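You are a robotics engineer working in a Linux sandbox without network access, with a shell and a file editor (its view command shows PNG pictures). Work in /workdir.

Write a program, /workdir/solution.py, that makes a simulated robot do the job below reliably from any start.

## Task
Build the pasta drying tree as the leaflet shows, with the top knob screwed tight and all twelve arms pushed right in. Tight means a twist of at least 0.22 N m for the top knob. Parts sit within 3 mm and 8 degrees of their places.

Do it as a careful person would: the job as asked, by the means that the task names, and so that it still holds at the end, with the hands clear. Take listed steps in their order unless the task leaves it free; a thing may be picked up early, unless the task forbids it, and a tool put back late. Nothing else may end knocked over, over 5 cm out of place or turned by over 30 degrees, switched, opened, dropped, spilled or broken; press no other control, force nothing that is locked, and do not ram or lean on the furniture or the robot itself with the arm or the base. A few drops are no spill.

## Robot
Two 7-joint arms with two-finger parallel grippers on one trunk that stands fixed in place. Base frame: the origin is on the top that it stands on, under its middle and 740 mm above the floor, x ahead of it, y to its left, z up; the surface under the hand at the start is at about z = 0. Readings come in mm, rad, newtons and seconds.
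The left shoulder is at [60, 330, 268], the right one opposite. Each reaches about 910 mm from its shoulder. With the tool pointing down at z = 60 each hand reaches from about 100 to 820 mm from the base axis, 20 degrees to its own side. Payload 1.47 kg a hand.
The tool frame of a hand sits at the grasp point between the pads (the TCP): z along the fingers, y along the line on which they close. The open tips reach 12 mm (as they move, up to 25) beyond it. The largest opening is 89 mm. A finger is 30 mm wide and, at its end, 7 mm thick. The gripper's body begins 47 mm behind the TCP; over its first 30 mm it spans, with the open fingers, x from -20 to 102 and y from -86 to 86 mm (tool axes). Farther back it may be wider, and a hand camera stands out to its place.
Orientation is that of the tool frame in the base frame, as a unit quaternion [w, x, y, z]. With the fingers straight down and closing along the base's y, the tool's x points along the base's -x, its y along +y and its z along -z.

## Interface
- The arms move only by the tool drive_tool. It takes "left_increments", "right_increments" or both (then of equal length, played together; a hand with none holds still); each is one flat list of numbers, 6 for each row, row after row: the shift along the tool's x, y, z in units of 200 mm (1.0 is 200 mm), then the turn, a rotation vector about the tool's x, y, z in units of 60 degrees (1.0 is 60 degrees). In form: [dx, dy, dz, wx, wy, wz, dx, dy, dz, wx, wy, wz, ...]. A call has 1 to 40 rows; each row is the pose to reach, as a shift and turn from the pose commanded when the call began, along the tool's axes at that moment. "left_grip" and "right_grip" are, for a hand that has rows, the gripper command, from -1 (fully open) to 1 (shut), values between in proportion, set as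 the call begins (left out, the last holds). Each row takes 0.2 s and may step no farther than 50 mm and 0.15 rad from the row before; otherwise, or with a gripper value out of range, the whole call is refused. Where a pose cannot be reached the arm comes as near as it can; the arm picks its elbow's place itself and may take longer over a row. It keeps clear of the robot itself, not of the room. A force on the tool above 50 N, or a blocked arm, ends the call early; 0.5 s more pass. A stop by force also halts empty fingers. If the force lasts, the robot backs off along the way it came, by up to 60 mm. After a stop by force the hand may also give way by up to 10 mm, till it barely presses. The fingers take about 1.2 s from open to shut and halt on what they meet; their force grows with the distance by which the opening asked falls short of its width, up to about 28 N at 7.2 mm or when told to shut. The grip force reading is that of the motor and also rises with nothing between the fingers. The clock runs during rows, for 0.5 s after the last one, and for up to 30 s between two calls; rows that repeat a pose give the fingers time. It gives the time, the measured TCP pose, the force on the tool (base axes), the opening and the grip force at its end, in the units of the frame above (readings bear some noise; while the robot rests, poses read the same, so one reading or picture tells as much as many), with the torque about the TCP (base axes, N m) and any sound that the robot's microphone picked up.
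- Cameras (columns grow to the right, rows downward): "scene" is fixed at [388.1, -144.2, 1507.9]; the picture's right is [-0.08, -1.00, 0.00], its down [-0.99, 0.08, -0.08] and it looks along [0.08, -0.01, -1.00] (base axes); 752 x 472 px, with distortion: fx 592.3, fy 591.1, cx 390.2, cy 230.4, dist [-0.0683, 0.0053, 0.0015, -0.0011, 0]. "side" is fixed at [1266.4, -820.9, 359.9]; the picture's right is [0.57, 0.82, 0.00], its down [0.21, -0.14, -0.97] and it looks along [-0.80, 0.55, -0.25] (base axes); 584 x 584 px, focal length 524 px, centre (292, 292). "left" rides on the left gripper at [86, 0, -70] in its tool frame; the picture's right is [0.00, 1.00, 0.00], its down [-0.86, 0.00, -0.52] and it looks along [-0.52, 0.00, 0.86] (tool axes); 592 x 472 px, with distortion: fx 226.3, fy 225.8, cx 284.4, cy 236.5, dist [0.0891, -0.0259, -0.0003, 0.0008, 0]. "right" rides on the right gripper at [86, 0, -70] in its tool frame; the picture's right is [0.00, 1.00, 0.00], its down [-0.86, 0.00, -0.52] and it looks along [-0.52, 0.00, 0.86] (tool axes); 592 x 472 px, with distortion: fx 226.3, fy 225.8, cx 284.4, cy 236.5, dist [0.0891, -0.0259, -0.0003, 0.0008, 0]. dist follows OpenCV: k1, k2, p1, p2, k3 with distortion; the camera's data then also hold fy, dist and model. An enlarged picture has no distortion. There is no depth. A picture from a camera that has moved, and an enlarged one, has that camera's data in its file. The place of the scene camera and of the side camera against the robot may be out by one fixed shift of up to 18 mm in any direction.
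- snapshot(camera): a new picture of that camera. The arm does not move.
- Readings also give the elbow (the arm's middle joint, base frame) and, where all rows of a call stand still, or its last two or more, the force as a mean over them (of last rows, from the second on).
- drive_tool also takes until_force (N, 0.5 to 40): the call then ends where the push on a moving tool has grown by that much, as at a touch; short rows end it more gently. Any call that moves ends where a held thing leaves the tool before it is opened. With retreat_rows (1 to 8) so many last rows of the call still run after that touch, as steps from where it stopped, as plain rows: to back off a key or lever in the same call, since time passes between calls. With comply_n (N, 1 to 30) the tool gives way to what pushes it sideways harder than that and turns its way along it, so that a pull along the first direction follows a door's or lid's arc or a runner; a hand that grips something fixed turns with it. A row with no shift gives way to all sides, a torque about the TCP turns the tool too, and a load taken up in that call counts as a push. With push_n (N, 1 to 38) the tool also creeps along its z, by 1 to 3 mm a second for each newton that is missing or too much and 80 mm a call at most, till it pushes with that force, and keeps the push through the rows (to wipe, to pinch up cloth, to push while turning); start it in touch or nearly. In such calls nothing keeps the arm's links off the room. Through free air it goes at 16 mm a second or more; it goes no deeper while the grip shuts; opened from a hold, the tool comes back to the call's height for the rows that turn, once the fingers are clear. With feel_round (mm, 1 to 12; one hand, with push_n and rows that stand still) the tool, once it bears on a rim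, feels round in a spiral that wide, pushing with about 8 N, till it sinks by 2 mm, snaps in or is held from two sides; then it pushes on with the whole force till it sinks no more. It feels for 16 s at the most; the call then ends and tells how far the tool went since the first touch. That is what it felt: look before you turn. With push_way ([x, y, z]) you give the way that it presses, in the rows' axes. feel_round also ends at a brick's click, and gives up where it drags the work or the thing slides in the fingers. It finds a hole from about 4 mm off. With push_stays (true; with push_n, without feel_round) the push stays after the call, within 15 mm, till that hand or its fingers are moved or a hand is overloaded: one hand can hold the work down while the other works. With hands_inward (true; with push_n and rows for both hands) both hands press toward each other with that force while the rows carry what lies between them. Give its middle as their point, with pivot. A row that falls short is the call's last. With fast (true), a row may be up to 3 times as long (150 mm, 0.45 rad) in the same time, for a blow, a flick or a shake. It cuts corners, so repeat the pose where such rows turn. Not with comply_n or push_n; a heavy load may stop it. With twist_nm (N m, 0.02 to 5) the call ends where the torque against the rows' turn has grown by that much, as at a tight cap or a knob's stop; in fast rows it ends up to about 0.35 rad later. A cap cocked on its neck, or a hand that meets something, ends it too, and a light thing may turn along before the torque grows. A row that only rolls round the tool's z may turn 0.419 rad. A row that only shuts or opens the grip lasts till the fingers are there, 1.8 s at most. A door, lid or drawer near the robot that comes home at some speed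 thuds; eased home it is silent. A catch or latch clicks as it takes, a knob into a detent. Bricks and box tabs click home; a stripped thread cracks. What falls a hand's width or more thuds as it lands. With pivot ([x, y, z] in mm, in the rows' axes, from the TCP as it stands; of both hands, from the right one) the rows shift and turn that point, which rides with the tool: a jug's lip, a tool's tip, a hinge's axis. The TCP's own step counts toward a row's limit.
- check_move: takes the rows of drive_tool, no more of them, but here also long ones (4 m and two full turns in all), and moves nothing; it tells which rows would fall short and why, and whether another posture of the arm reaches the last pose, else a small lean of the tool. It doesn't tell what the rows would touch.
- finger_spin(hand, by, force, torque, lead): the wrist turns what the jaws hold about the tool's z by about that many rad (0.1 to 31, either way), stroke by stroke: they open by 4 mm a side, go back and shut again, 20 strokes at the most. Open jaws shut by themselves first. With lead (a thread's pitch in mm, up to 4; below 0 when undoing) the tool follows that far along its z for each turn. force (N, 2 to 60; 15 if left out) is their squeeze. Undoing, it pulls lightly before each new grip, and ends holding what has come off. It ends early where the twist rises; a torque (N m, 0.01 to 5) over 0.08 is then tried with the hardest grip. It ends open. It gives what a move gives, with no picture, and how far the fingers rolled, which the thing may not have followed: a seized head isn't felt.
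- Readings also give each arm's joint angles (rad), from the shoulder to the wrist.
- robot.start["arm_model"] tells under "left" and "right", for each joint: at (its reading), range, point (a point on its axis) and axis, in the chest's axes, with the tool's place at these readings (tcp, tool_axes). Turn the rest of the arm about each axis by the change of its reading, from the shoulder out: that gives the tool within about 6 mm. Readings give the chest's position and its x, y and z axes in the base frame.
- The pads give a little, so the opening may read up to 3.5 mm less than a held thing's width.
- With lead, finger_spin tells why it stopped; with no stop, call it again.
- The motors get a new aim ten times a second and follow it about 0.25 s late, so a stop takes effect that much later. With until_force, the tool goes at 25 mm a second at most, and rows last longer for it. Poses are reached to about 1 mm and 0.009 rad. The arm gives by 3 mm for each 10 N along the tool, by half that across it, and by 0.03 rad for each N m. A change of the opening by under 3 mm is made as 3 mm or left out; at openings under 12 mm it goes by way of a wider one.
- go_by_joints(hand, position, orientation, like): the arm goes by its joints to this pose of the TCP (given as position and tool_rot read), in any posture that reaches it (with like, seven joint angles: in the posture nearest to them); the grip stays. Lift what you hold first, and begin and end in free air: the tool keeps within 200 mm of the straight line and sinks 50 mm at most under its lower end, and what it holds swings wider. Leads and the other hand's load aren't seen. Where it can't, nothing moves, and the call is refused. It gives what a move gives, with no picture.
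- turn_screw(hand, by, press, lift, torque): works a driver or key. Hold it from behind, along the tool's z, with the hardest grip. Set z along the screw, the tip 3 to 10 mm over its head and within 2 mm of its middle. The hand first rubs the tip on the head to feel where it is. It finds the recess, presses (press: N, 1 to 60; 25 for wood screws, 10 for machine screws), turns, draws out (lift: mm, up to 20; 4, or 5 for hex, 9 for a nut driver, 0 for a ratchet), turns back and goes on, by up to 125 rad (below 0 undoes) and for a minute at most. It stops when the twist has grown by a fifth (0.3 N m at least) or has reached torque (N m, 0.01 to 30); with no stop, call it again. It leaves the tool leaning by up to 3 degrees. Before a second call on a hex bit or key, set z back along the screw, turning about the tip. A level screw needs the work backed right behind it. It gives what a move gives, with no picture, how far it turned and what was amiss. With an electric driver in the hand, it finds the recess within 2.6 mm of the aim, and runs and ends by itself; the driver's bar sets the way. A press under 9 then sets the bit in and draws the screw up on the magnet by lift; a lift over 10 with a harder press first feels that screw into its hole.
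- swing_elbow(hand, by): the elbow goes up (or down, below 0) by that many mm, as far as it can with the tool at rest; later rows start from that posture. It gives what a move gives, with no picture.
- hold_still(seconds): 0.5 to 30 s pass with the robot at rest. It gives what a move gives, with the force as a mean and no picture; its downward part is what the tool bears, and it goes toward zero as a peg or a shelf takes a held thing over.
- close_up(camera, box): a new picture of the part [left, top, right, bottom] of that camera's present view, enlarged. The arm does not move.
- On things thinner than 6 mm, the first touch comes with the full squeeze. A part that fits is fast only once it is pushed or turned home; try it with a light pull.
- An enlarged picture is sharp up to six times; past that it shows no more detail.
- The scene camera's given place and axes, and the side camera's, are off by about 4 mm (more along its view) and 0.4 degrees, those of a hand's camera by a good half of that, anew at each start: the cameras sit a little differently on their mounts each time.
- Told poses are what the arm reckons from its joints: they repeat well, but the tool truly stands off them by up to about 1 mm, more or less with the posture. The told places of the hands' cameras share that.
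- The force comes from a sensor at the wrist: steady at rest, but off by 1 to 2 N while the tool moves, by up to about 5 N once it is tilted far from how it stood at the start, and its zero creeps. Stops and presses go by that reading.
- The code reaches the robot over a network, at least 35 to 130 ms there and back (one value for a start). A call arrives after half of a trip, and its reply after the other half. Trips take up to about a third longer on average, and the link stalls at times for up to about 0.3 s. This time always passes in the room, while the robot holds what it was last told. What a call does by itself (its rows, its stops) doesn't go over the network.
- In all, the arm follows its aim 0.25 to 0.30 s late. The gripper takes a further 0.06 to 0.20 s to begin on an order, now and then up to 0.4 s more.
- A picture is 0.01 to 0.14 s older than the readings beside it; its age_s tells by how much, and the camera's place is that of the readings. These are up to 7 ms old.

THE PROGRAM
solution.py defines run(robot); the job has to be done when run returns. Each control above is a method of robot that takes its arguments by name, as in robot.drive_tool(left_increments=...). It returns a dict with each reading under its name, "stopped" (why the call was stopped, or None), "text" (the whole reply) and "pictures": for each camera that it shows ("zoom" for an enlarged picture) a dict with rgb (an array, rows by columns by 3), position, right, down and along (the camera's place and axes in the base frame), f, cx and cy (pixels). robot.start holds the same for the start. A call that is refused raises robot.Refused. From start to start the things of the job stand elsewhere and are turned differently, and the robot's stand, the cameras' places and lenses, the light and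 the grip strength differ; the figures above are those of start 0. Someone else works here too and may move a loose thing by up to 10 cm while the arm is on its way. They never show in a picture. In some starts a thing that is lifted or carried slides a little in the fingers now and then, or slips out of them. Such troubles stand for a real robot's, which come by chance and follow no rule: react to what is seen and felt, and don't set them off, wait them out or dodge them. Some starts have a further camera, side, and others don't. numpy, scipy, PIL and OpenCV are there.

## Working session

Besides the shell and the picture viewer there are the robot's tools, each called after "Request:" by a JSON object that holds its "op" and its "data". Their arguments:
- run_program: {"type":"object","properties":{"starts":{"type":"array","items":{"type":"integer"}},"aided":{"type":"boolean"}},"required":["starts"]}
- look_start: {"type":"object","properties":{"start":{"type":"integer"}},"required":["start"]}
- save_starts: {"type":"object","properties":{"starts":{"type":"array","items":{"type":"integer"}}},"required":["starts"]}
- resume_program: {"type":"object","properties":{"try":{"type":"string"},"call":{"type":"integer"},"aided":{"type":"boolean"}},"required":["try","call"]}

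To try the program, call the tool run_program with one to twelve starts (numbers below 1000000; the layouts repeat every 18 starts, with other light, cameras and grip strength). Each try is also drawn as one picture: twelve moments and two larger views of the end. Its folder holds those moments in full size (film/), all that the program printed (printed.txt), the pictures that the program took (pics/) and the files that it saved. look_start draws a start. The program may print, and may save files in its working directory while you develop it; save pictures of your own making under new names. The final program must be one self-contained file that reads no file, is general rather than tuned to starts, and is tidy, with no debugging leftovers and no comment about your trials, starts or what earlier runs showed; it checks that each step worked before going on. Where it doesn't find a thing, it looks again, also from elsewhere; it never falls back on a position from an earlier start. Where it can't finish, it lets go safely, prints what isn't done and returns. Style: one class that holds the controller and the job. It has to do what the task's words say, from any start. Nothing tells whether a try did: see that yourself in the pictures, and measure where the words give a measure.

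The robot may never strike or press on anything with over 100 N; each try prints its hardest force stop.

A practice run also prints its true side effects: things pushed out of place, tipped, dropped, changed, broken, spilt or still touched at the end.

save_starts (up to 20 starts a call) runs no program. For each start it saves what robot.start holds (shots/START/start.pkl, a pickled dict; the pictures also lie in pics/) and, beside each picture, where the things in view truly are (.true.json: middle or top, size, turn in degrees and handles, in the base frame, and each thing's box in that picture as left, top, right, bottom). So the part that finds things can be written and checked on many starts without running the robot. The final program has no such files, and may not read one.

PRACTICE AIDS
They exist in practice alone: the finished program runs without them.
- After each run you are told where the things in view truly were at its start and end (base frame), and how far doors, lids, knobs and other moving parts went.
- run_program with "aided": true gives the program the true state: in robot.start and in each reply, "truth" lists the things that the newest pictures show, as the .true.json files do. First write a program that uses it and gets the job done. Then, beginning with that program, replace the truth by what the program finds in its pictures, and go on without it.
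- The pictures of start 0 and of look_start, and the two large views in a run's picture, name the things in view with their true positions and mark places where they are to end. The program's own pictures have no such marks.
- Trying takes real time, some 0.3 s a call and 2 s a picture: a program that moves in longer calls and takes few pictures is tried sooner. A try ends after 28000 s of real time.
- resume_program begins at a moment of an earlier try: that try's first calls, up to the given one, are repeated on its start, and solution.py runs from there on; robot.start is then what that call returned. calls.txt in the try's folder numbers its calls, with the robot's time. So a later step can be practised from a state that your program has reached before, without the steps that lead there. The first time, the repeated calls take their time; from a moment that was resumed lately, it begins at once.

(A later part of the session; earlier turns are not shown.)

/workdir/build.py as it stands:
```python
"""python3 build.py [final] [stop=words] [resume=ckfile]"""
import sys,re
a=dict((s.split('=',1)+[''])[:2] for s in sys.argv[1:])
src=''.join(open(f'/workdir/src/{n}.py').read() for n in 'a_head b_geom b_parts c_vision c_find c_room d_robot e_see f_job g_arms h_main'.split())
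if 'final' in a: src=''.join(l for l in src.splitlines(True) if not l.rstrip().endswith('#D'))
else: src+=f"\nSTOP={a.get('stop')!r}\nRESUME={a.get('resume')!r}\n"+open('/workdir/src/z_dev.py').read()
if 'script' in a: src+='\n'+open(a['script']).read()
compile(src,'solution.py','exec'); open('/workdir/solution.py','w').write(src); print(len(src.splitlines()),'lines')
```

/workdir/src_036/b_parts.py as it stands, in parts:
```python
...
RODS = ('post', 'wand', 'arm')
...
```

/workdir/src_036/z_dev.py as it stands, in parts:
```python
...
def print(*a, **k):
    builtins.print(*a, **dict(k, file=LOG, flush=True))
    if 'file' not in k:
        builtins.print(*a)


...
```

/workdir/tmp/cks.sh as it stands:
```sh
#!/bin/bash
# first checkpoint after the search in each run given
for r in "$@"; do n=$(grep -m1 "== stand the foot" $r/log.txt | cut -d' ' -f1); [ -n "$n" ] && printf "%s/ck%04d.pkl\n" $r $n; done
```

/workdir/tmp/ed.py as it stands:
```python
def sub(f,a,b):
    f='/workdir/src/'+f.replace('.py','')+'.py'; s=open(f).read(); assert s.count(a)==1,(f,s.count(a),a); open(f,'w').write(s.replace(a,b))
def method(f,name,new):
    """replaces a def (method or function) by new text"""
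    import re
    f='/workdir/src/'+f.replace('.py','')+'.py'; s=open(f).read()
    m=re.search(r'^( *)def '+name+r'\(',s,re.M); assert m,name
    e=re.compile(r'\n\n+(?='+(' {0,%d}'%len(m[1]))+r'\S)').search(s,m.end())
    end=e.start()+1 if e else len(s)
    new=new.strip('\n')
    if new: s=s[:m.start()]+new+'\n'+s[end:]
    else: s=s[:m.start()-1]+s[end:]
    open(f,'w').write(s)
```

```bash
cd /workdir; grep -n "share" src/e_see.py | head -40; ls src; diff -r src src_036 | head -150
```

```text
28:        x, share = fit(lambda x: [(FINGERS, shift(*x), picture) for picture in pictures], [2.5] * 3)
29:        self.log('calibrate', hand, x, share)  #D
31:        if share.mean() < .7:
97:        self.log('  found', [(name, round(share, 2)) for name, _, share in found])  #D
98:        for name, T, share in found:
101:                self.note(name, T, share - .5 * (1 - unit(picture['eye'][:3, 3] - middle(name, T))[2]))
173:            x, share = fit(lambda x: [(SHAPES[name], lying(name, guess, x), picture)], sigma)
176:                share = share - .5 * (1 - in_sight(picture, put(T, np.linspace(0, length(name), 30)[:, None] * UP)).mean())
178:                return share[0], T
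180:            return share[0] - (.1 if faint_end else .4), T
196:            share, best = max(fits, key=lambda f: f[0])
197:            fits += [fitted(at_height(best, z), [6, 6, .04]) for z in LOOKS[name][2] if share < .8]
202:        share, T = max(fits, key=lambda f: f[0])
206:        if share <= (.68 if name == 'arm' else .6 - .02 * min(self.setbacks, 4)):
230:            x, share = fit(lambda x: [(SHAPES[name], tool @ moved(x), picture)], sigma, search)
231:            return share[0] - .06 * np.any(start), moved(x)
239:        while len(fits) < 8 and max(share for share, _ in fits + [firm]) < .8:
252:        Returns it with the share of the first shape's edges that were found."""
258:        x, share = fit(scene, sigma)
259:        if share[0] < .8:
261:            x, share = wide if wide[1].sum() > share.sum() + .08 else (x, share)
262:        self.log('  locate', hand, x[:3], np.degrees(x[3:]), share)  #D
264:        if share[0] < .45:
269:        return frame @ shift(*x[:3]) @ turn(z=x[5]), share[0]
a_head.py
b_geom.py
b_parts.py
c_find.py
c_room.py
c_vision.py
d_robot.py
e_see.py
f_job.py
g_arms.py
h_main.py
t_survey.py
z_dev.py
diff -r src/e_see.py src_036/e_see.py
175,176d174
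<             if name in ('post', 'wand'):  # an end that is out of sight may be imagined
<                 share = share - .5 * (1 - in_sight(picture, put(T, np.linspace(0, length(name), 30)[:, None] * UP)).mean())
193,194c191
<             resting += [guess @ shift(z=span) @ turn(y=np.pi) for guess in resting if name != 'arm'
<                         for span in (sum(bulk(name)[:2]), length(name))]
---
>             resting += [guess @ shift(z=sum(bulk(name)[:2])) @ turn(y=np.pi) for guess in resting if name != 'arm']
diff -r src/f_job.py src_036/f_job.py
418,420c418
<         redness = np.median(tint(picture, put(seat @ nudge(x), np.linspace(35, 100, 12)[None, :, None] * UP))[..., 1])
<         self.log('  redness', redness)  #D
<         if share[0] < .55 or (name == 'wand' and redness < .55):
---
>         if share[0] < .4:
diff -r src/g_arms.py src_036/g_arms.py
294c294
<     def push_pair(self, frames, poses, firmly):
---
>     def push_pair(self, frames, poses):
306c306
<             if radii.sum() < 2 * HOME - (3.5 if firmly else 2):
---
>             if radii.sum() < 2 * HOME - 2:
326d325
<         felt = False
329,333c328,329
<             gap = max((inv(frames[hand]) @ poses[hand])[2, 3] for hand in HANDS) - HOME
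<             home = pushes and gap < (2.2 if felt else 1.4)
<             if not home and pushes < 2:
<                 felt = self.push_pair(frames, poses, gap > 2.2)
<                 home = felt and gap < 2.2
---
>             home = pushes and all((inv(frames[hand]) @ poses[hand])[2, 3] < HOME + 1.4 for hand in HANDS)
>             home = home or (pushes < 2 and self.push_pair(frames, poses))
```

```bash
cd /workdir; sed -n 160,215p src/e_see.py; sed -n 285,345p src/g_arms.py; sed -n 385,430p src/f_job.py
```

```text
                self.glance(self.unseen * chance * self.table * within)
        return False

    def find(self, name):
        """Returns what is known of a part. If it is not found, a false sighting may hide it: the next search starts afresh."""
        if not (self.search([name], 5, .55) or self.search([name], 4)):
            self.loose, self.phantoms = [part for part in self.loose if part[0] == 'arm' and self.racked(part[1])], []
            raise RuntimeError(f'the {name} is nowhere to be seen')
        return next(part for part in self.loose if part[0] == name)

    def measure(self, hand, part):
        """Looks closely at a loose part under the hand and returns what is now known of it."""
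        def fitted(guess, sigma):
            x, share = fit(lambda x: [(SHAPES[name], lying(name, guess, x), picture)], sigma)
            T = lying(name, guess, x)
            if name in ('post', 'wand'):  # an end that is out of sight may be imagined
                share = share - .5 * (1 - in_sight(picture, put(T, np.linspace(0, length(name), 30)[:, None] * UP)).mean())
            if looks_like(picture, name, T, name in RODS):
                return share[0], T
            faint_end = name == 'arm' and looks_like(picture, name, T)
            return share[0] - (.1 if faint_end else .4), T

        def at_height(T, z):
            """A pose moved along the line of sight till its middle is at some height."""
            back = picture['eye'][:3, 3] - middle(name, T)
            return shift(*back / back[2] * (z - middle(name, T)[2])) @ T

        name, T, certainty = part
        around = [rim(bulk(name)[2] + 8, False, 8)[0] + z * UP for z in (-8, length(name) + 8)]
        picture = self.picture(hand, put(T, np.vstack(around)))
        if name in RODS:
            resting = [level(middle(name, T) * (1, 1, 0) + z * UP, T[:3, 2] * (1, 1, 0)) @ shift(z=-length(name) / 2)
                       for z in LOOKS[name][2]]
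            resting += [guess @ shift(z=span) @ turn(y=np.pi) for guess in resting if name != 'arm'
                        for span in (sum(bulk(name)[:2]), length(name))]
            fits = [fitted(guess, [6, 6, .04]) for guess in resting]
            share, best = max(fits, key=lambda f: f[0])
            fits += [fitted(at_height(best, z), [6, 6, .04]) for z in LOOKS[name][2] if share < .8]
            leaning = max((fitted(guess, [4, 4, .03, 5, .05]) for _, guess in fits), key=lambda f: f[0])
            fits += [leaning] * int(leaning[0] > max(f[0] for f in fits) + .08)
        else:
            fits = [fitted(T, [6, 6, .06] if name == 'foot' else [6, 6, .3, 1.2])]
        share, T = max(fits, key=lambda f: f[0])
        self.log('measure', name, middle(name, T), np.degrees([bearing(T[:3, 2 * (name in RODS)]), T[2, 2] * (name in RODS)]), [round(f[0], 2) for f in fits], name in RODS and (round(leaning[0], 2), middle(name, leaning[1])[2].round(1), np.degrees(leaning[1][2, 2]).round(1)), looks_like(picture, name, T, name in RODS))  #D
        self.draw(picture, [(SHAPES[name], T)])  #D
        self.forget(part)
        if share <= (.68 if name == 'arm' else .6 - .02 * min(self.setbacks, 4)):
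            if certainty > .5:
                self.suspect(middle(name, part[1]), 130)
            self.phantoms.append((name, middle(name, part[1])))
            raise RuntimeError(f'the {name} is not where it was')
        if name in RODS:
            T = at_height(T, max(LOOKS[name][2][-1], middle(name, T)[2]))
        self.note(name, T, 2.)
        return self.loose[-1]

            self.log('inspect', hand, offset(inv(frames[hand]) @ poses[hand])[2:5] * (1, 57.3, 57.3), share)  #D
            for picture in pictures[hand]:  #D
                self.draw(picture, [(SHAPES['arm'], poses[hand])])  #D
            if share[::2].mean() < .45:
                self.rise(HANDS, 45)
                self.miss_arm(end)
        self.settle(sights)
        return frames, poses

    def push_pair(self, frames, poses, firmly):
        """Pushes two opposite arms by their outer ends, lifting them level first; tells whether they feel right in."""
        holds = dict.fromkeys(HANDS, inv(END_PUSH))
        self.go({hand: poses[hand] @ shift(0, 4, 28) @ END_PUSH for hand in HANDS}, 15, width=0)
        self.go({hand: poses[hand] @ shift(z=4) @ END_PUSH for hand in HANDS}, 8)
        self.tare(HANDS)
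        self.press(poses, holds, 4, -12)
        self.move({hand: frames[hand] @ shift(z=(inv(frames[hand]) @ self.tool(hand) @ holds[hand])[2, 3]) @ END_PUSH
                   for hand in HANDS}, 3)
        for force in (37, 45):
            radii, pushes = self.press(frames, holds, force, 2 * HOME - 8)
            self.log('pressed', radii, radii.sum(), pushes)  #D
            if radii.sum() < 2 * HOME - (3.5 if firmly else 2):
                break
        self.press(frames, holds, 0)
        self.move({hand: frames[hand] @ shift(0, 5, 40) @ END_PUSH for hand in HANDS}, 10, 0)
        self.move({hand: frames[hand] @ shift(0, 40, 95) @ ARM_GRIP for hand in HANDS}, 15, 0, width=38)
        return pushes.min() > 33 and abs(radii.sum() - 2 * HOME + 3.5) < 2.3

    def fit_pair(self):
        """Fills two opposite holes at once, so that the two pushes cancel and the tree stays standing."""
        if not self.search(['arm'], 1) and self.lacking('arm', 1) > 10 - len(self.arms):
            self.search(['arm'], 8)
        hole = self.choose_pair()
        for hand, end in list(pair(hole).items()) * 2:
            if end not in self.arms and not self.held[hand]:
                self.fetch_arm(hand)
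        if not all(self.held[hand] or end in self.arms for hand, end in pair(hole).items()):
            raise RuntimeError('the hands did not get an arm each')
        self.face_pair(hole)
        if any(self.held.values()):
            self.start_pair(hole)
        felt = False
        for pushes in range(3):
            frames, poses = self.inspect_pair(hole)
            gap = max((inv(frames[hand]) @ poses[hand])[2, 3] for hand in HANDS) - HOME
            home = pushes and gap < (2.2 if felt else 1.4)
            if not home and pushes < 2:
                felt = self.push_pair(frames, poses, gap > 2.2)
                home = felt and gap < 2.2
            if home:
                break
        self.rise(HANDS, 45)
        if not home:
            raise RuntimeError('two arms are not right in')
        self.arms.update(dict.fromkeys(pair(hole).values(), True))
            self.log('seat', name, height, height - seat, self.force(hand))  #D
            if name == 'knob':
                return self.start_thread(hand)
            if height < (-7 if name == 'post' else seat + 2.5):
                return True
            if not self.wriggle(frames, holds, height - 2.5):
                break
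        self.rise([hand], 6 - self.press(frames, holds, 0)[0][0], 5)
        return False

    def wriggle(self, frames, holds, floor):
        """Turns a part that is stuck to and fro under a light push; tells whether it sank to floor."""
        hand, = frames
        twists = [side * (base + step) for base in range(0, 6 + 12 * min(self.setbacks, 2), 6)
                  for side in (1, -1) for step in (3, 6)]
        for change in np.diff([0] + twists) * DEG:
            if self.press(frames, holds, 6, floor)[0][0] < floor:
                return True
            turned = frames[hand] @ turn(z=change)
            self.move({hand: turned @ inv(frames[hand]) @ self.tool(hand)})
            frames[hand] = turned
        return self.press(frames, holds, 6, floor)[0][0] < floor

    def drop_rod(self, hand):
        """Lets the post or the wand, which a firm grip may jam, slide home by its weight, and makes sure that it did."""
        name, gripping = self.held[hand][0], self.tool(hand)
        seat = self.tree @ SEATS[name]
        self.grip([hand], GRIPS[name][0] + 6, 2)
        self.let_go(hand, 55, 40)
        picture = self.picture(hand, put(seat, [(x, y, z) for x in (-20, 20) for y in (-20, 20) for z in (15, .9 * length(name))]))
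        x, share = fit(lambda x: [(SHAPES[name], seat @ nudge(x), picture)], [2, 2, 8, .02, .02, .05])
        self.log('stands', name, x[:3], np.degrees(x[3:]), share)  #D
        self.draw(picture, [(SHAPES[name], seat @ nudge(x))])  #D
        redness = np.median(tint(picture, put(seat @ nudge(x), np.linspace(35, 100, 12)[None, :, None] * UP))[..., 1])
        self.log('  redness', redness)  #D
        if share[0] < .55 or (name == 'wand' and redness < .55):
            self.suspect(self.tree[:3, 3], 250)
            raise RuntimeError(f'the {name} does not stand')
        if name == 'post' and x[2] > 4:
            self.move({hand: gripping @ shift(z=-40)})
            self.move({hand: gripping}, 10)
            self.grip([hand], 0, 1)
            self.held[hand] = name, inv(self.tool(hand)) @ seat @ nudge(x)
            self.rise([hand], 60, 8)
            raise RuntimeError('the post is stuck')
```

```bash
cd /workdir; python3 - <<'E'
import sys
sys.path.insert(0,'tmp')
from ed import *
sub('e_see',"        if share <= (.68 if name == 'arm' else .6 - .02 * min(self.setbacks, 4)):","        if share <= (.68 if name == 'arm' else (.52 if name in RODS else .6) - .02 * min(self.setbacks, 4)):")
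E
grep -n "^RODS" src/*.py; python3 build.py; export OMP_NUM_THREADS=1 OPENBLAS_NUM_THREADS=1; time (bash tmp/cks.sh runs/035_start146 runs/035_start143 | xargs -P2 -n1 timeout 200 python3 dev/mock.py 2>&1 | tail -30)
```

```text
src/b_parts.py:49:RODS = ('post', 'wand', 'arm')
2334 lines
143 layout 17 site [ 370. -230.] calls 394 moved 2 turns 0 noroute 6 cpu 20 | Could not fit the post: 'log'; Could not fit the post: the post is nowhere to be seen; Could not fit the post: the post is nowhere to be seen; Could not fit the post: the post is nowhere to be seen; Could not fit the post: the post is nowhere to be seen; Could not fit the post: the post is nowhere to be seen; Could not fit the post: the post is nowhere to be seen; Not done: fit the post; fit the wand; fit the cherry; fit the spacer; fit the walnut; fit the knob; screw the knob tight; push in 12 arms
146 layout 2 site [170. -30.] calls 418 moved 2 turns 0 noroute 0 cpu 22 | Could not fit the post: 'log'; Could not fit the post: the post is nowhere to be seen; Could not fit the post: the post is nowhere to be seen; Could not fit the post: the post is nowhere to be seen; Could not fit the post: the post is nowhere to be seen; Could not fit the post: the post is nowhere to be seen; Could not fit the post: the post is nowhere to be seen; Not done: fit the post; fit the wand; fit the cherry; fit the spacer; fit the walnut; fit the knob; screw the knob tight; push in 12 arms
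real	0m22.665s
user	0m42.586s
sys	0m0.315s
```

```bash
cd /workdir; grep -n "log" dev/mock.py | head -20; grep -n "'log'" -r src dev/*.py | head; cat build.py; cat tmp/cks.sh
```

```text
13:        def log(s,*a): lines.append(' '.join(map(str,(s.n,)+tuple(round(float(v),1) if isinstance(v,(float,np.floating)) else v for v in a))))
16:            s.log('==',w)
36:                if __import__('os').environ.get('GAPS'): s.log('   gap',who,h,gap,s.joints(h))
41:                    w=min(parts,key=lambda n:parts[n][4:].min()); m=f'{who} {h} gap {parts[w][4:].min():.0f} {w} ball {4+parts[w][4:].argmin()}'; s.log('BAD',m)
62:                s.true.append(('arm',T)); s.now[h+'_opening']=0; s.log('DROP',c,np.linalg.norm(c-s.tree[:3,3])); s.still_holds(h)
67:        def start_thread(s,h): s.screw(h,s.free_roll(h,1)); s.log("rolls",s.free_roll(h,-1)); return True
69:    b=M.__new__(M); b.__dict__.update({k:v for k,v in b0.__dict__.items() if k not in('log','draw')}); b.now=dict(b.now)
src/c_find.py:5:    red, green, blue = np.moveaxis(sample(picture['log'], pixels(picture, points)), -1, 0)
src/z_dev.py:43:            keep(f'pic{self.n:04d}.pkl', dict({k: v for k, v in p.items() if k != 'log'}, truth=self.truth, hand=hand, tool=self.tool(hand), held=self.held[hand],
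src/c_vision.py:117:        profiles = np.vstack([sum(sample(picture['log'], (at + a * tangent)[:, None] + normal[:, None] * steps[:, None])
dev/dv.py:20:        p=d['p']; p['log']=np.log(cv2.GaussianBlur(p['rgb'].astype(np.float32),(0,0),.7)+25); h=d['h']
dev/dv.py:58:        p=pickle.load(open(f,'rb')); p['file']=f; p['log']=np.log(cv2.GaussianBlur(p['rgb'].astype(np.float32),(0,0),.7)+25)
dev/mock.py:69:    b=M.__new__(M); b.__dict__.update({k:v for k,v in b0.__dict__.items() if k not in('log','draw')}); b.now=dict(b.now)
dev/shape.py:11:    pr=sum(G.sample(p['log'],(at+a*t)[:,None]+n[:,None]*st[:,None]) for a in(-2,0,2))/3
dev/vis.py:18:    p['log']=np.log(cv2.GaussianBlur(p['rgb'].astype(np.float32),(0,0),0.7)+25); return p
dev/vis.py:58:            P,D=outline(body,inv(T)[:3,3]); C=put(T,P); u=pix(p,C); H,W=p['log'].shape[:2]
dev/vis.py:71:                M=((u+a*t)[:,None]+N[:,None]*s[:,None]).astype(np.float32); g=g+cv2.remap(p['log'],M,None,cv2.INTER_LINEAR,borderMode=cv2.BORDER_REPLICATE)/3
"""python3 build.py [final] [stop=words] [resume=ckfile]"""
import sys,re
a=dict((s.split('=',1)+[''])[:2] for s in sys.argv[1:])
src=''.join(open(f'/workdir/src/{n}.py').read() for n in 'a_head b_geom b_parts c_vision c_find c_room d_robot e_see f_job g_arms h_main'.split())
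if 'final' in a: src=''.join(l for l in src.splitlines(True) if not l.rstrip().endswith('#D'))
else: src+=f"\nSTOP={a.get('stop')!r}\nRESUME={a.get('resume')!r}\n"+open('/workdir/src/z_dev.py').read()
if 'script' in a: src+='\n'+open(a['script']).read()
compile(src,'solution.py','exec'); open('/workdir/solution.py','w').write(src); print(len(src.splitlines()),'lines')
#!/bin/bash
# first checkpoint after the search in each run given
for r in "$@"; do n=$(grep -m1 "== stand the foot" $r/log.txt | cut -d' ' -f1); [ -n "$n" ] && printf "%s/ck%04d.pkl\n" $r $n; done
```

```bash
cd /workdir; cat dev/mock.py | head -150
```

```text
"""mock.py ck... : plays the job kinematically from a checkpoint, to test the planning"""
import sys,io,contextlib,traceback; sys.path.insert(0,'/workdir/dev')
from dv import *
from types import SimpleNamespace as NS
def play(ck,verbose):
    b0,G=builder(ck); g=G.fit.__globals__; Base=G.TreeBuilder; lines=[]; bad=[]
    g['fit']=lambda scene,sigma,search=True:(np.zeros(len(sigma)),np.ones(len(scene(np.zeros(len(sigma))))))
    g['looks_like']=lambda *a:True; g['in_sight']=lambda p,x:np.linalg.norm((x-p['eye'][:3,3])[...,:2],axis=-1)<400
    g['plain_cells']=lambda p,t:b.bare>=0
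    g['find_parts']=lambda p,names,c,r:[(n,T,.9+.9*(n=='arm' and T[2,3]>19)) for n,T in b.true if n in names and np.linalg.norm(G.middle(n,T)[:2]-c[:2])<330]
    class M(Base):
        n=0
        def log(s,*a): lines.append(' '.join(map(str,(s.n,)+tuple(round(float(v),1) if isinstance(v,(float,np.floating)) else v for v in a))))
        def draw(s,*a): pass
        def checkpoint(s,w):
            s.log('==',w)
            if s.setbacks==2: pickle.dump({k:v for k,v in s.__dict__.items() if k not in('robot','room')},open(f'/workdir/tmp/mockck{ck.split("start")[1].split("/")[0]}.pkl','wb'))
            if s.setbacks==3 and __import__('os').environ.get('QUICK'): raise KeyboardInterrupt
        def setq(s,h,q):
            T=G.tool_pose(h,q); x,y,z,w=G.Rotation.from_matrix(T[:3,:3]).as_quat()
            s.now.update({h+'_joint angles':q,h+'_position':T[:3,3],h+'_tool_rot':[w,x,y,z],h+'_force':[0,0,0],h+'_torque':[0,0,0]})
        def call(s,name,**a):
            s.n+=1; assert name=='go_by_joints'; s.setq(a['hand'],np.array(a['like'])); return dict(stopped=None)
        def drive(s,rows,width=None,**o):
            s.n+=1; f=sys._getframe(1); ok=True
            while f.f_code.co_name in('move','go','rise','grip','lower','screw','tare','press','bear_down','<genexpr>'): f=f.f_back
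            who=f.f_code.co_name
            for h,P in rows.items():
                if width is not None: s.now[h+'_opening']=min(width,89) if width else G.GRIPS[f.f_locals['name']][0] if who=='take' else dict(turn_tree=58,screw_knob=35.5,aim_pair=12,steady_arm=12).get(who,0)
                for T in P:
                    Q,there=G.follow(h,s.joints(h)[None],T)
                    if not there[0] or G.joint_room(Q).min()<0: bad.append(f'{s.n} {who} {h} unreachable'); ok=False; break
                    s.setq(h,Q[0])
            for h in rows:
                gap=s.clearance(h,[s.joints(h)],s.standing()[6:],s.as_capsules(G.OTHER[h],s.joints(G.OTHER[h])),0,True)[0]
                if __import__('os').environ.get('GAPS'): s.log('   gap',who,h,gap,s.joints(h))
                if gap<-12:
                    c,r=s.balls(h,s.joints(h)); c=c[0]; k=len(G.ARM_BALLS)
                    parts=dict(other=G.capsule_gaps(c,s.as_capsules(G.OTHER[h],s.joints(G.OTHER[h])))-r,mast=G.capsule_gaps(c,G.MAST)-r,room=np.r_[[99]*5,(G.ndimage.map_coordinates(s.room,((c-G.MAP_CORNER)/10).T,order=1,mode='nearest')-r)[5:]])
                    if len(s.standing()[6:]): parts['tree']=(G.capsule_gaps(c,s.standing()[6:])-r)[:k]
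                    w=min(parts,key=lambda n:parts[n][4:].min()); m=f'{who} {h} gap {parts[w][4:].min():.0f} {w} ball {4+parts[w][4:].argmin()}'; s.log('BAD',m)
                    if parts[w][4:].min()<-3 and s.n>getattr(s,'last',0)+12: bad.append(f'{s.n} {m}'); s.last=s.n
            return ok and not (who=='put_away' and 'until_force' in o)
        def picture(s,h,points=None): return dict(eye=s.tool(h)@G.CAMERA,blockers=np.zeros((0,4)))
        def chart(s,h,end): s.move({h:end})
        def measure(s,h,part):
            s.forget(part); n=part[0]
            near=[T for m,T in s.true if m==n and np.linalg.norm((G.middle(n,T)-G.middle(*part[:2]))[:2])<25] or [part[1]]*(n=='foot')
            if not near: s.suspect(G.middle(*part[:2]),130); raise RuntimeError('not where it was')
            s.note(n,near[0],2.); return s.loose[-1]
        def take(s,h,part,aw):
            s.true=[t for t in s.true if t[1] is not part[1]]; Base.take(s,h,part,aw)
        def put_away(s,*a):
            Base.put_away(s,*a); s.true.append(s.loose[-1][:2]); s.moved+=1
        def face_pair(s,hole):
            Base.face_pair(s,hole); import os
            if os.environ.get('DROP') and len(s.arms) in (2,6,10) and len(s.arms) not in s.drops:
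                s.drops.append(len(s.arms)); rng=s.random; h=G.HANDS[int(rng.random()<.5)]
                while True:
                    u=G.heading(rng.uniform(0,6.3)); c=s.tool(h)[:3,3]*(1,1,0)+np.r_[rng.normal(0,60,2),6]; T=G.level(c-75*u,u)
                    if G.capsule_gaps(s.tree[None,:3,3],G.capsule('arm',T)[None])[0]>85: break
                s.true.append(('arm',T)); s.now[h+'_opening']=0; s.log('DROP',c,np.linalg.norm(c-s.tree[:3,3])); s.still_holds(h)
        def turn_tree(s,a): s.turns+=1; Base.turn_tree(s,a)
        def press(s,frames,holds,force,floor=0):
            if len(frames)==2 and force>0: s.move({h:frames[h]@G.shift(z=0 if force==4 else 11.5)@G.inv(holds[h]) for h in frames})
            return np.full(len(frames),11.5),np.full(len(frames),force)
        def start_thread(s,h): s.screw(h,s.free_roll(h,1)); s.log("rolls",s.free_roll(h,-1)); return True
        def screw_knob(s): s.tight=True; s.let_go(s.holder('knob'),up=60)
    b=M.__new__(M); b.__dict__.update({k:v for k,v in b0.__dict__.items() if k not in('log','draw')}); b.now=dict(b.now)
    b.drops=[]; b.blocked=[]; b.robot=NS(Refused=KeyError); b.dead_ends=[]; b.passing={}; b.moved=b.turns=0; b.setbacks=0
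    s=int(ck.split('start')[1].split('/')[0]); b.true=true_parts(g,s)
    for n,T,c in b.loose:
        if not any(m==n and np.linalg.norm((G.middle(n,T)-G.middle(n,S))[:2])<25 for m,S in b.true) and (n=='knob' or (n=='arm' and c>.8 and sum(m==n for m,_ in b.true)<12)): b.true.append((n,T))
    for n,T in b.true:
        if n=="arm" and not any(m==n and np.linalg.norm((G.middle(n,T)-G.middle(n,S))[:2])<15 for m,S,c in b.loose) and sum(m==n for m,S,c in b.loose)<12: b.loose.append((n,T,.9))
    for i,(n,T) in enumerate(b.true):
        if i>=16 and n=='arm':
            m=G.middle(n,T); nb=any(k=='arm' and S is not T and 28<np.linalg.norm((G.middle(k,S)-m)[:2])<44 and abs(S[:3,2]@T[:3,0])<.06 for k,S in b.true)
            b.true[i]=(n,G.shift(z=(22 if nb else 6)-T[2,3])@T)
    def conv(n,T,c):
        if n!='arm': return n,T,c
        near=[S for m,S in b.true if m==n and np.linalg.norm((G.middle(n,T)-G.middle(n,S))[:2])<20]
        return (n,near[0],1.8) if near and near[0][2,3]>19 and c<2 else (n,T,c)
    b.loose=[conv(*p) for p in b.loose]; b.ready=False
    for i,(n,T) in enumerate(b.true):
        if n in('post','wand'):
            S=[S for m,S,c in b.loose if m==n]
            if S and S[0][:3,2]@T[:3,2]<0: b.true[i]=(n,T@G.shift(z=G.length(n))@G.turn(y=np.pi))
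    g['print']=lambda *a: (lines.append(' '.join(a)),bad.append(' '.join(a)))
    t=time.process_time()
    try: b.build()
    except BaseException: bad.append(traceback.format_exc()[-900:])
    open(f'/workdir/tmp/mock{s}.txt','w').write('\n'.join(lines)+'\n')
    print(s,'layout',s%18,'site',None if b.tree is None else b.tree[:2,3].round(),'calls',b.n,'moved',b.moved,'turns',b.turns,'noroute',sum('no route' in l for l in lines),'cpu',round(time.process_time()-t),'|','; '.join(bad[:8] if len(bad)<9 else bad[:7]+bad[-1:]),flush=True)
if __name__=='__main__':
    for ck in sys.argv[1:]: play(ck,0)
```

```bash
cd /workdir; sed -i "s/    g\['plain_cells'\]=lambda p,t:b.bare>=0/    g['plain_cells']=lambda p,t:b.bare>=0; g['tint']=lambda p,x:np.ones(x.shape)/" dev/mock.py; export OMP_NUM_THREADS=1 OPENBLAS_NUM_THREADS=1; time (bash tmp/cks.sh runs/035_start146 runs/035_start143 | xargs -P2 -n1 timeout 200 python3 dev/mock.py 2>&1 | tail -30); sed -n 1,12p src/c_find.py; grep -n "'log'\|log=" src/*.py
```

```text
143 layout 17 site [ 370. -230.] calls 650 moved 6 turns 4 noroute 2 cpu 25 | The tree is built.
146 layout 2 site [170. -30.] calls 739 moved 8 turns 6 noroute 1 cpu 33 | The tree is built.


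def tint(picture, points):
    """Lightness, redness and blueness at some points, as logarithms."""
    red, green, blue = np.moveaxis(sample(picture['log'], pixels(picture, points)), -1, 0)
    return np.stack([green, red - green, blue - green], -1)


def top_view(picture, middle, radius, height):
    """The tints of a level square in cells of 2 mm, which cells are seen well, and the cells' places."""
    span = np.arange(-radius, radius, 2.)
    places = np.stack([*np.meshgrid(middle[0] + span, middle[1] + span, indexing='ij'), np.full((len(span),) * 2, height)], -1)
src/c_find.py:5:    red, green, blue = np.moveaxis(sample(picture['log'], pixels(picture, points)), -1, 0)
src/c_vision.py:117:        profiles = np.vstack([sum(sample(picture['log'], (at + a * tangent)[:, None] + normal[:, None] * steps[:, None])
src/e_see.py:23:                    log=np.log(cv2.GaussianBlur(np.float32(picture['rgb']), (0, 0), .7) + 25) - blue_cast)
src/z_dev.py:43:            keep(f'pic{self.n:04d}.pkl', dict({k: v for k, v in p.items() if k != 'log'}, truth=self.truth, hand=hand, tool=self.tool(hand), held=self.held[hand],
real	0m33.850s
user	0m58.579s
sys	0m0.422s
```

```bash
cd /workdir; rm -rf src_037; cp -r src src_037; python3 build.py final; grep -c "self.log\|#D\|self.draw\|checkpoint" solution.py; python3 -m pyflakes solution.py 2>&1 | head; python3 -c "
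import importlib.util
s=importlib.util.spec_from_file_location('s','solution.py'); m=importlib.util.module_from_spec(s); s.loader.exec_module(m); print(m.run)"; cp solution.py solution_037.py; diff solution_036.py solution_037.py
```

```text
2207 lines
0
python3.13: No module named pyflakes
<function run at 0x7f79e1d63060>
1231a1232,1233
>             if name in ('post', 'wand'):  # an end that is out of sight may be imagined
>                 share = share - .5 * (1 - in_sight(picture, put(T, np.linspace(0, length(name), 30)[:, None] * UP)).mean())
1248c1250,1251
<             resting += [guess @ shift(z=sum(bulk(name)[:2])) @ turn(y=np.pi) for guess in resting if name != 'arm']
---
>             resting += [guess @ shift(z=span) @ turn(y=np.pi) for guess in resting if name != 'arm'
>                         for span in (sum(bulk(name)[:2]), length(name))]
1258c1261
<         if share <= (.68 if name == 'arm' else .6 - .02 * min(self.setbacks, 4)):
---
>         if share <= (.68 if name == 'arm' else (.52 if name in RODS else .6) - .02 * min(self.setbacks, 4)):
1734c1737,1738
<         if share[0] < .4:
---
>         redness = np.median(tint(picture, put(seat @ nudge(x), np.linspace(35, 100, 12)[None, :, None] * UP))[..., 1])
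>         if share[0] < .55 or (name == 'wand' and redness < .55):
2091c2095
<     def push_pair(self, frames, poses):
---
>     def push_pair(self, frames, poses, firmly):
2102c2106
<             if radii.sum() < 2 * HOME - 2:
---
>             if radii.sum() < 2 * HOME - (3.5 if firmly else 2):
2121a2126
>         felt = False
2124,2125c2129,2133
<             home = pushes and all((inv(frames[hand]) @ poses[hand])[2, 3] < HOME + 1.4 for hand in HANDS)
<             home = home or (pushes < 2 and self.push_pair(frames, poses))
---
>             gap = max((inv(frames[hand]) @ poses[hand])[2, 3] for hand in HANDS) - HOME
>             home = pushes and gap < (2.2 if felt else 1.4)
>             if not home and pushes < 2:
>                 felt = self.push_pair(frames, poses, gap > 2.2)
>                 home = felt and gap < 2.2
```

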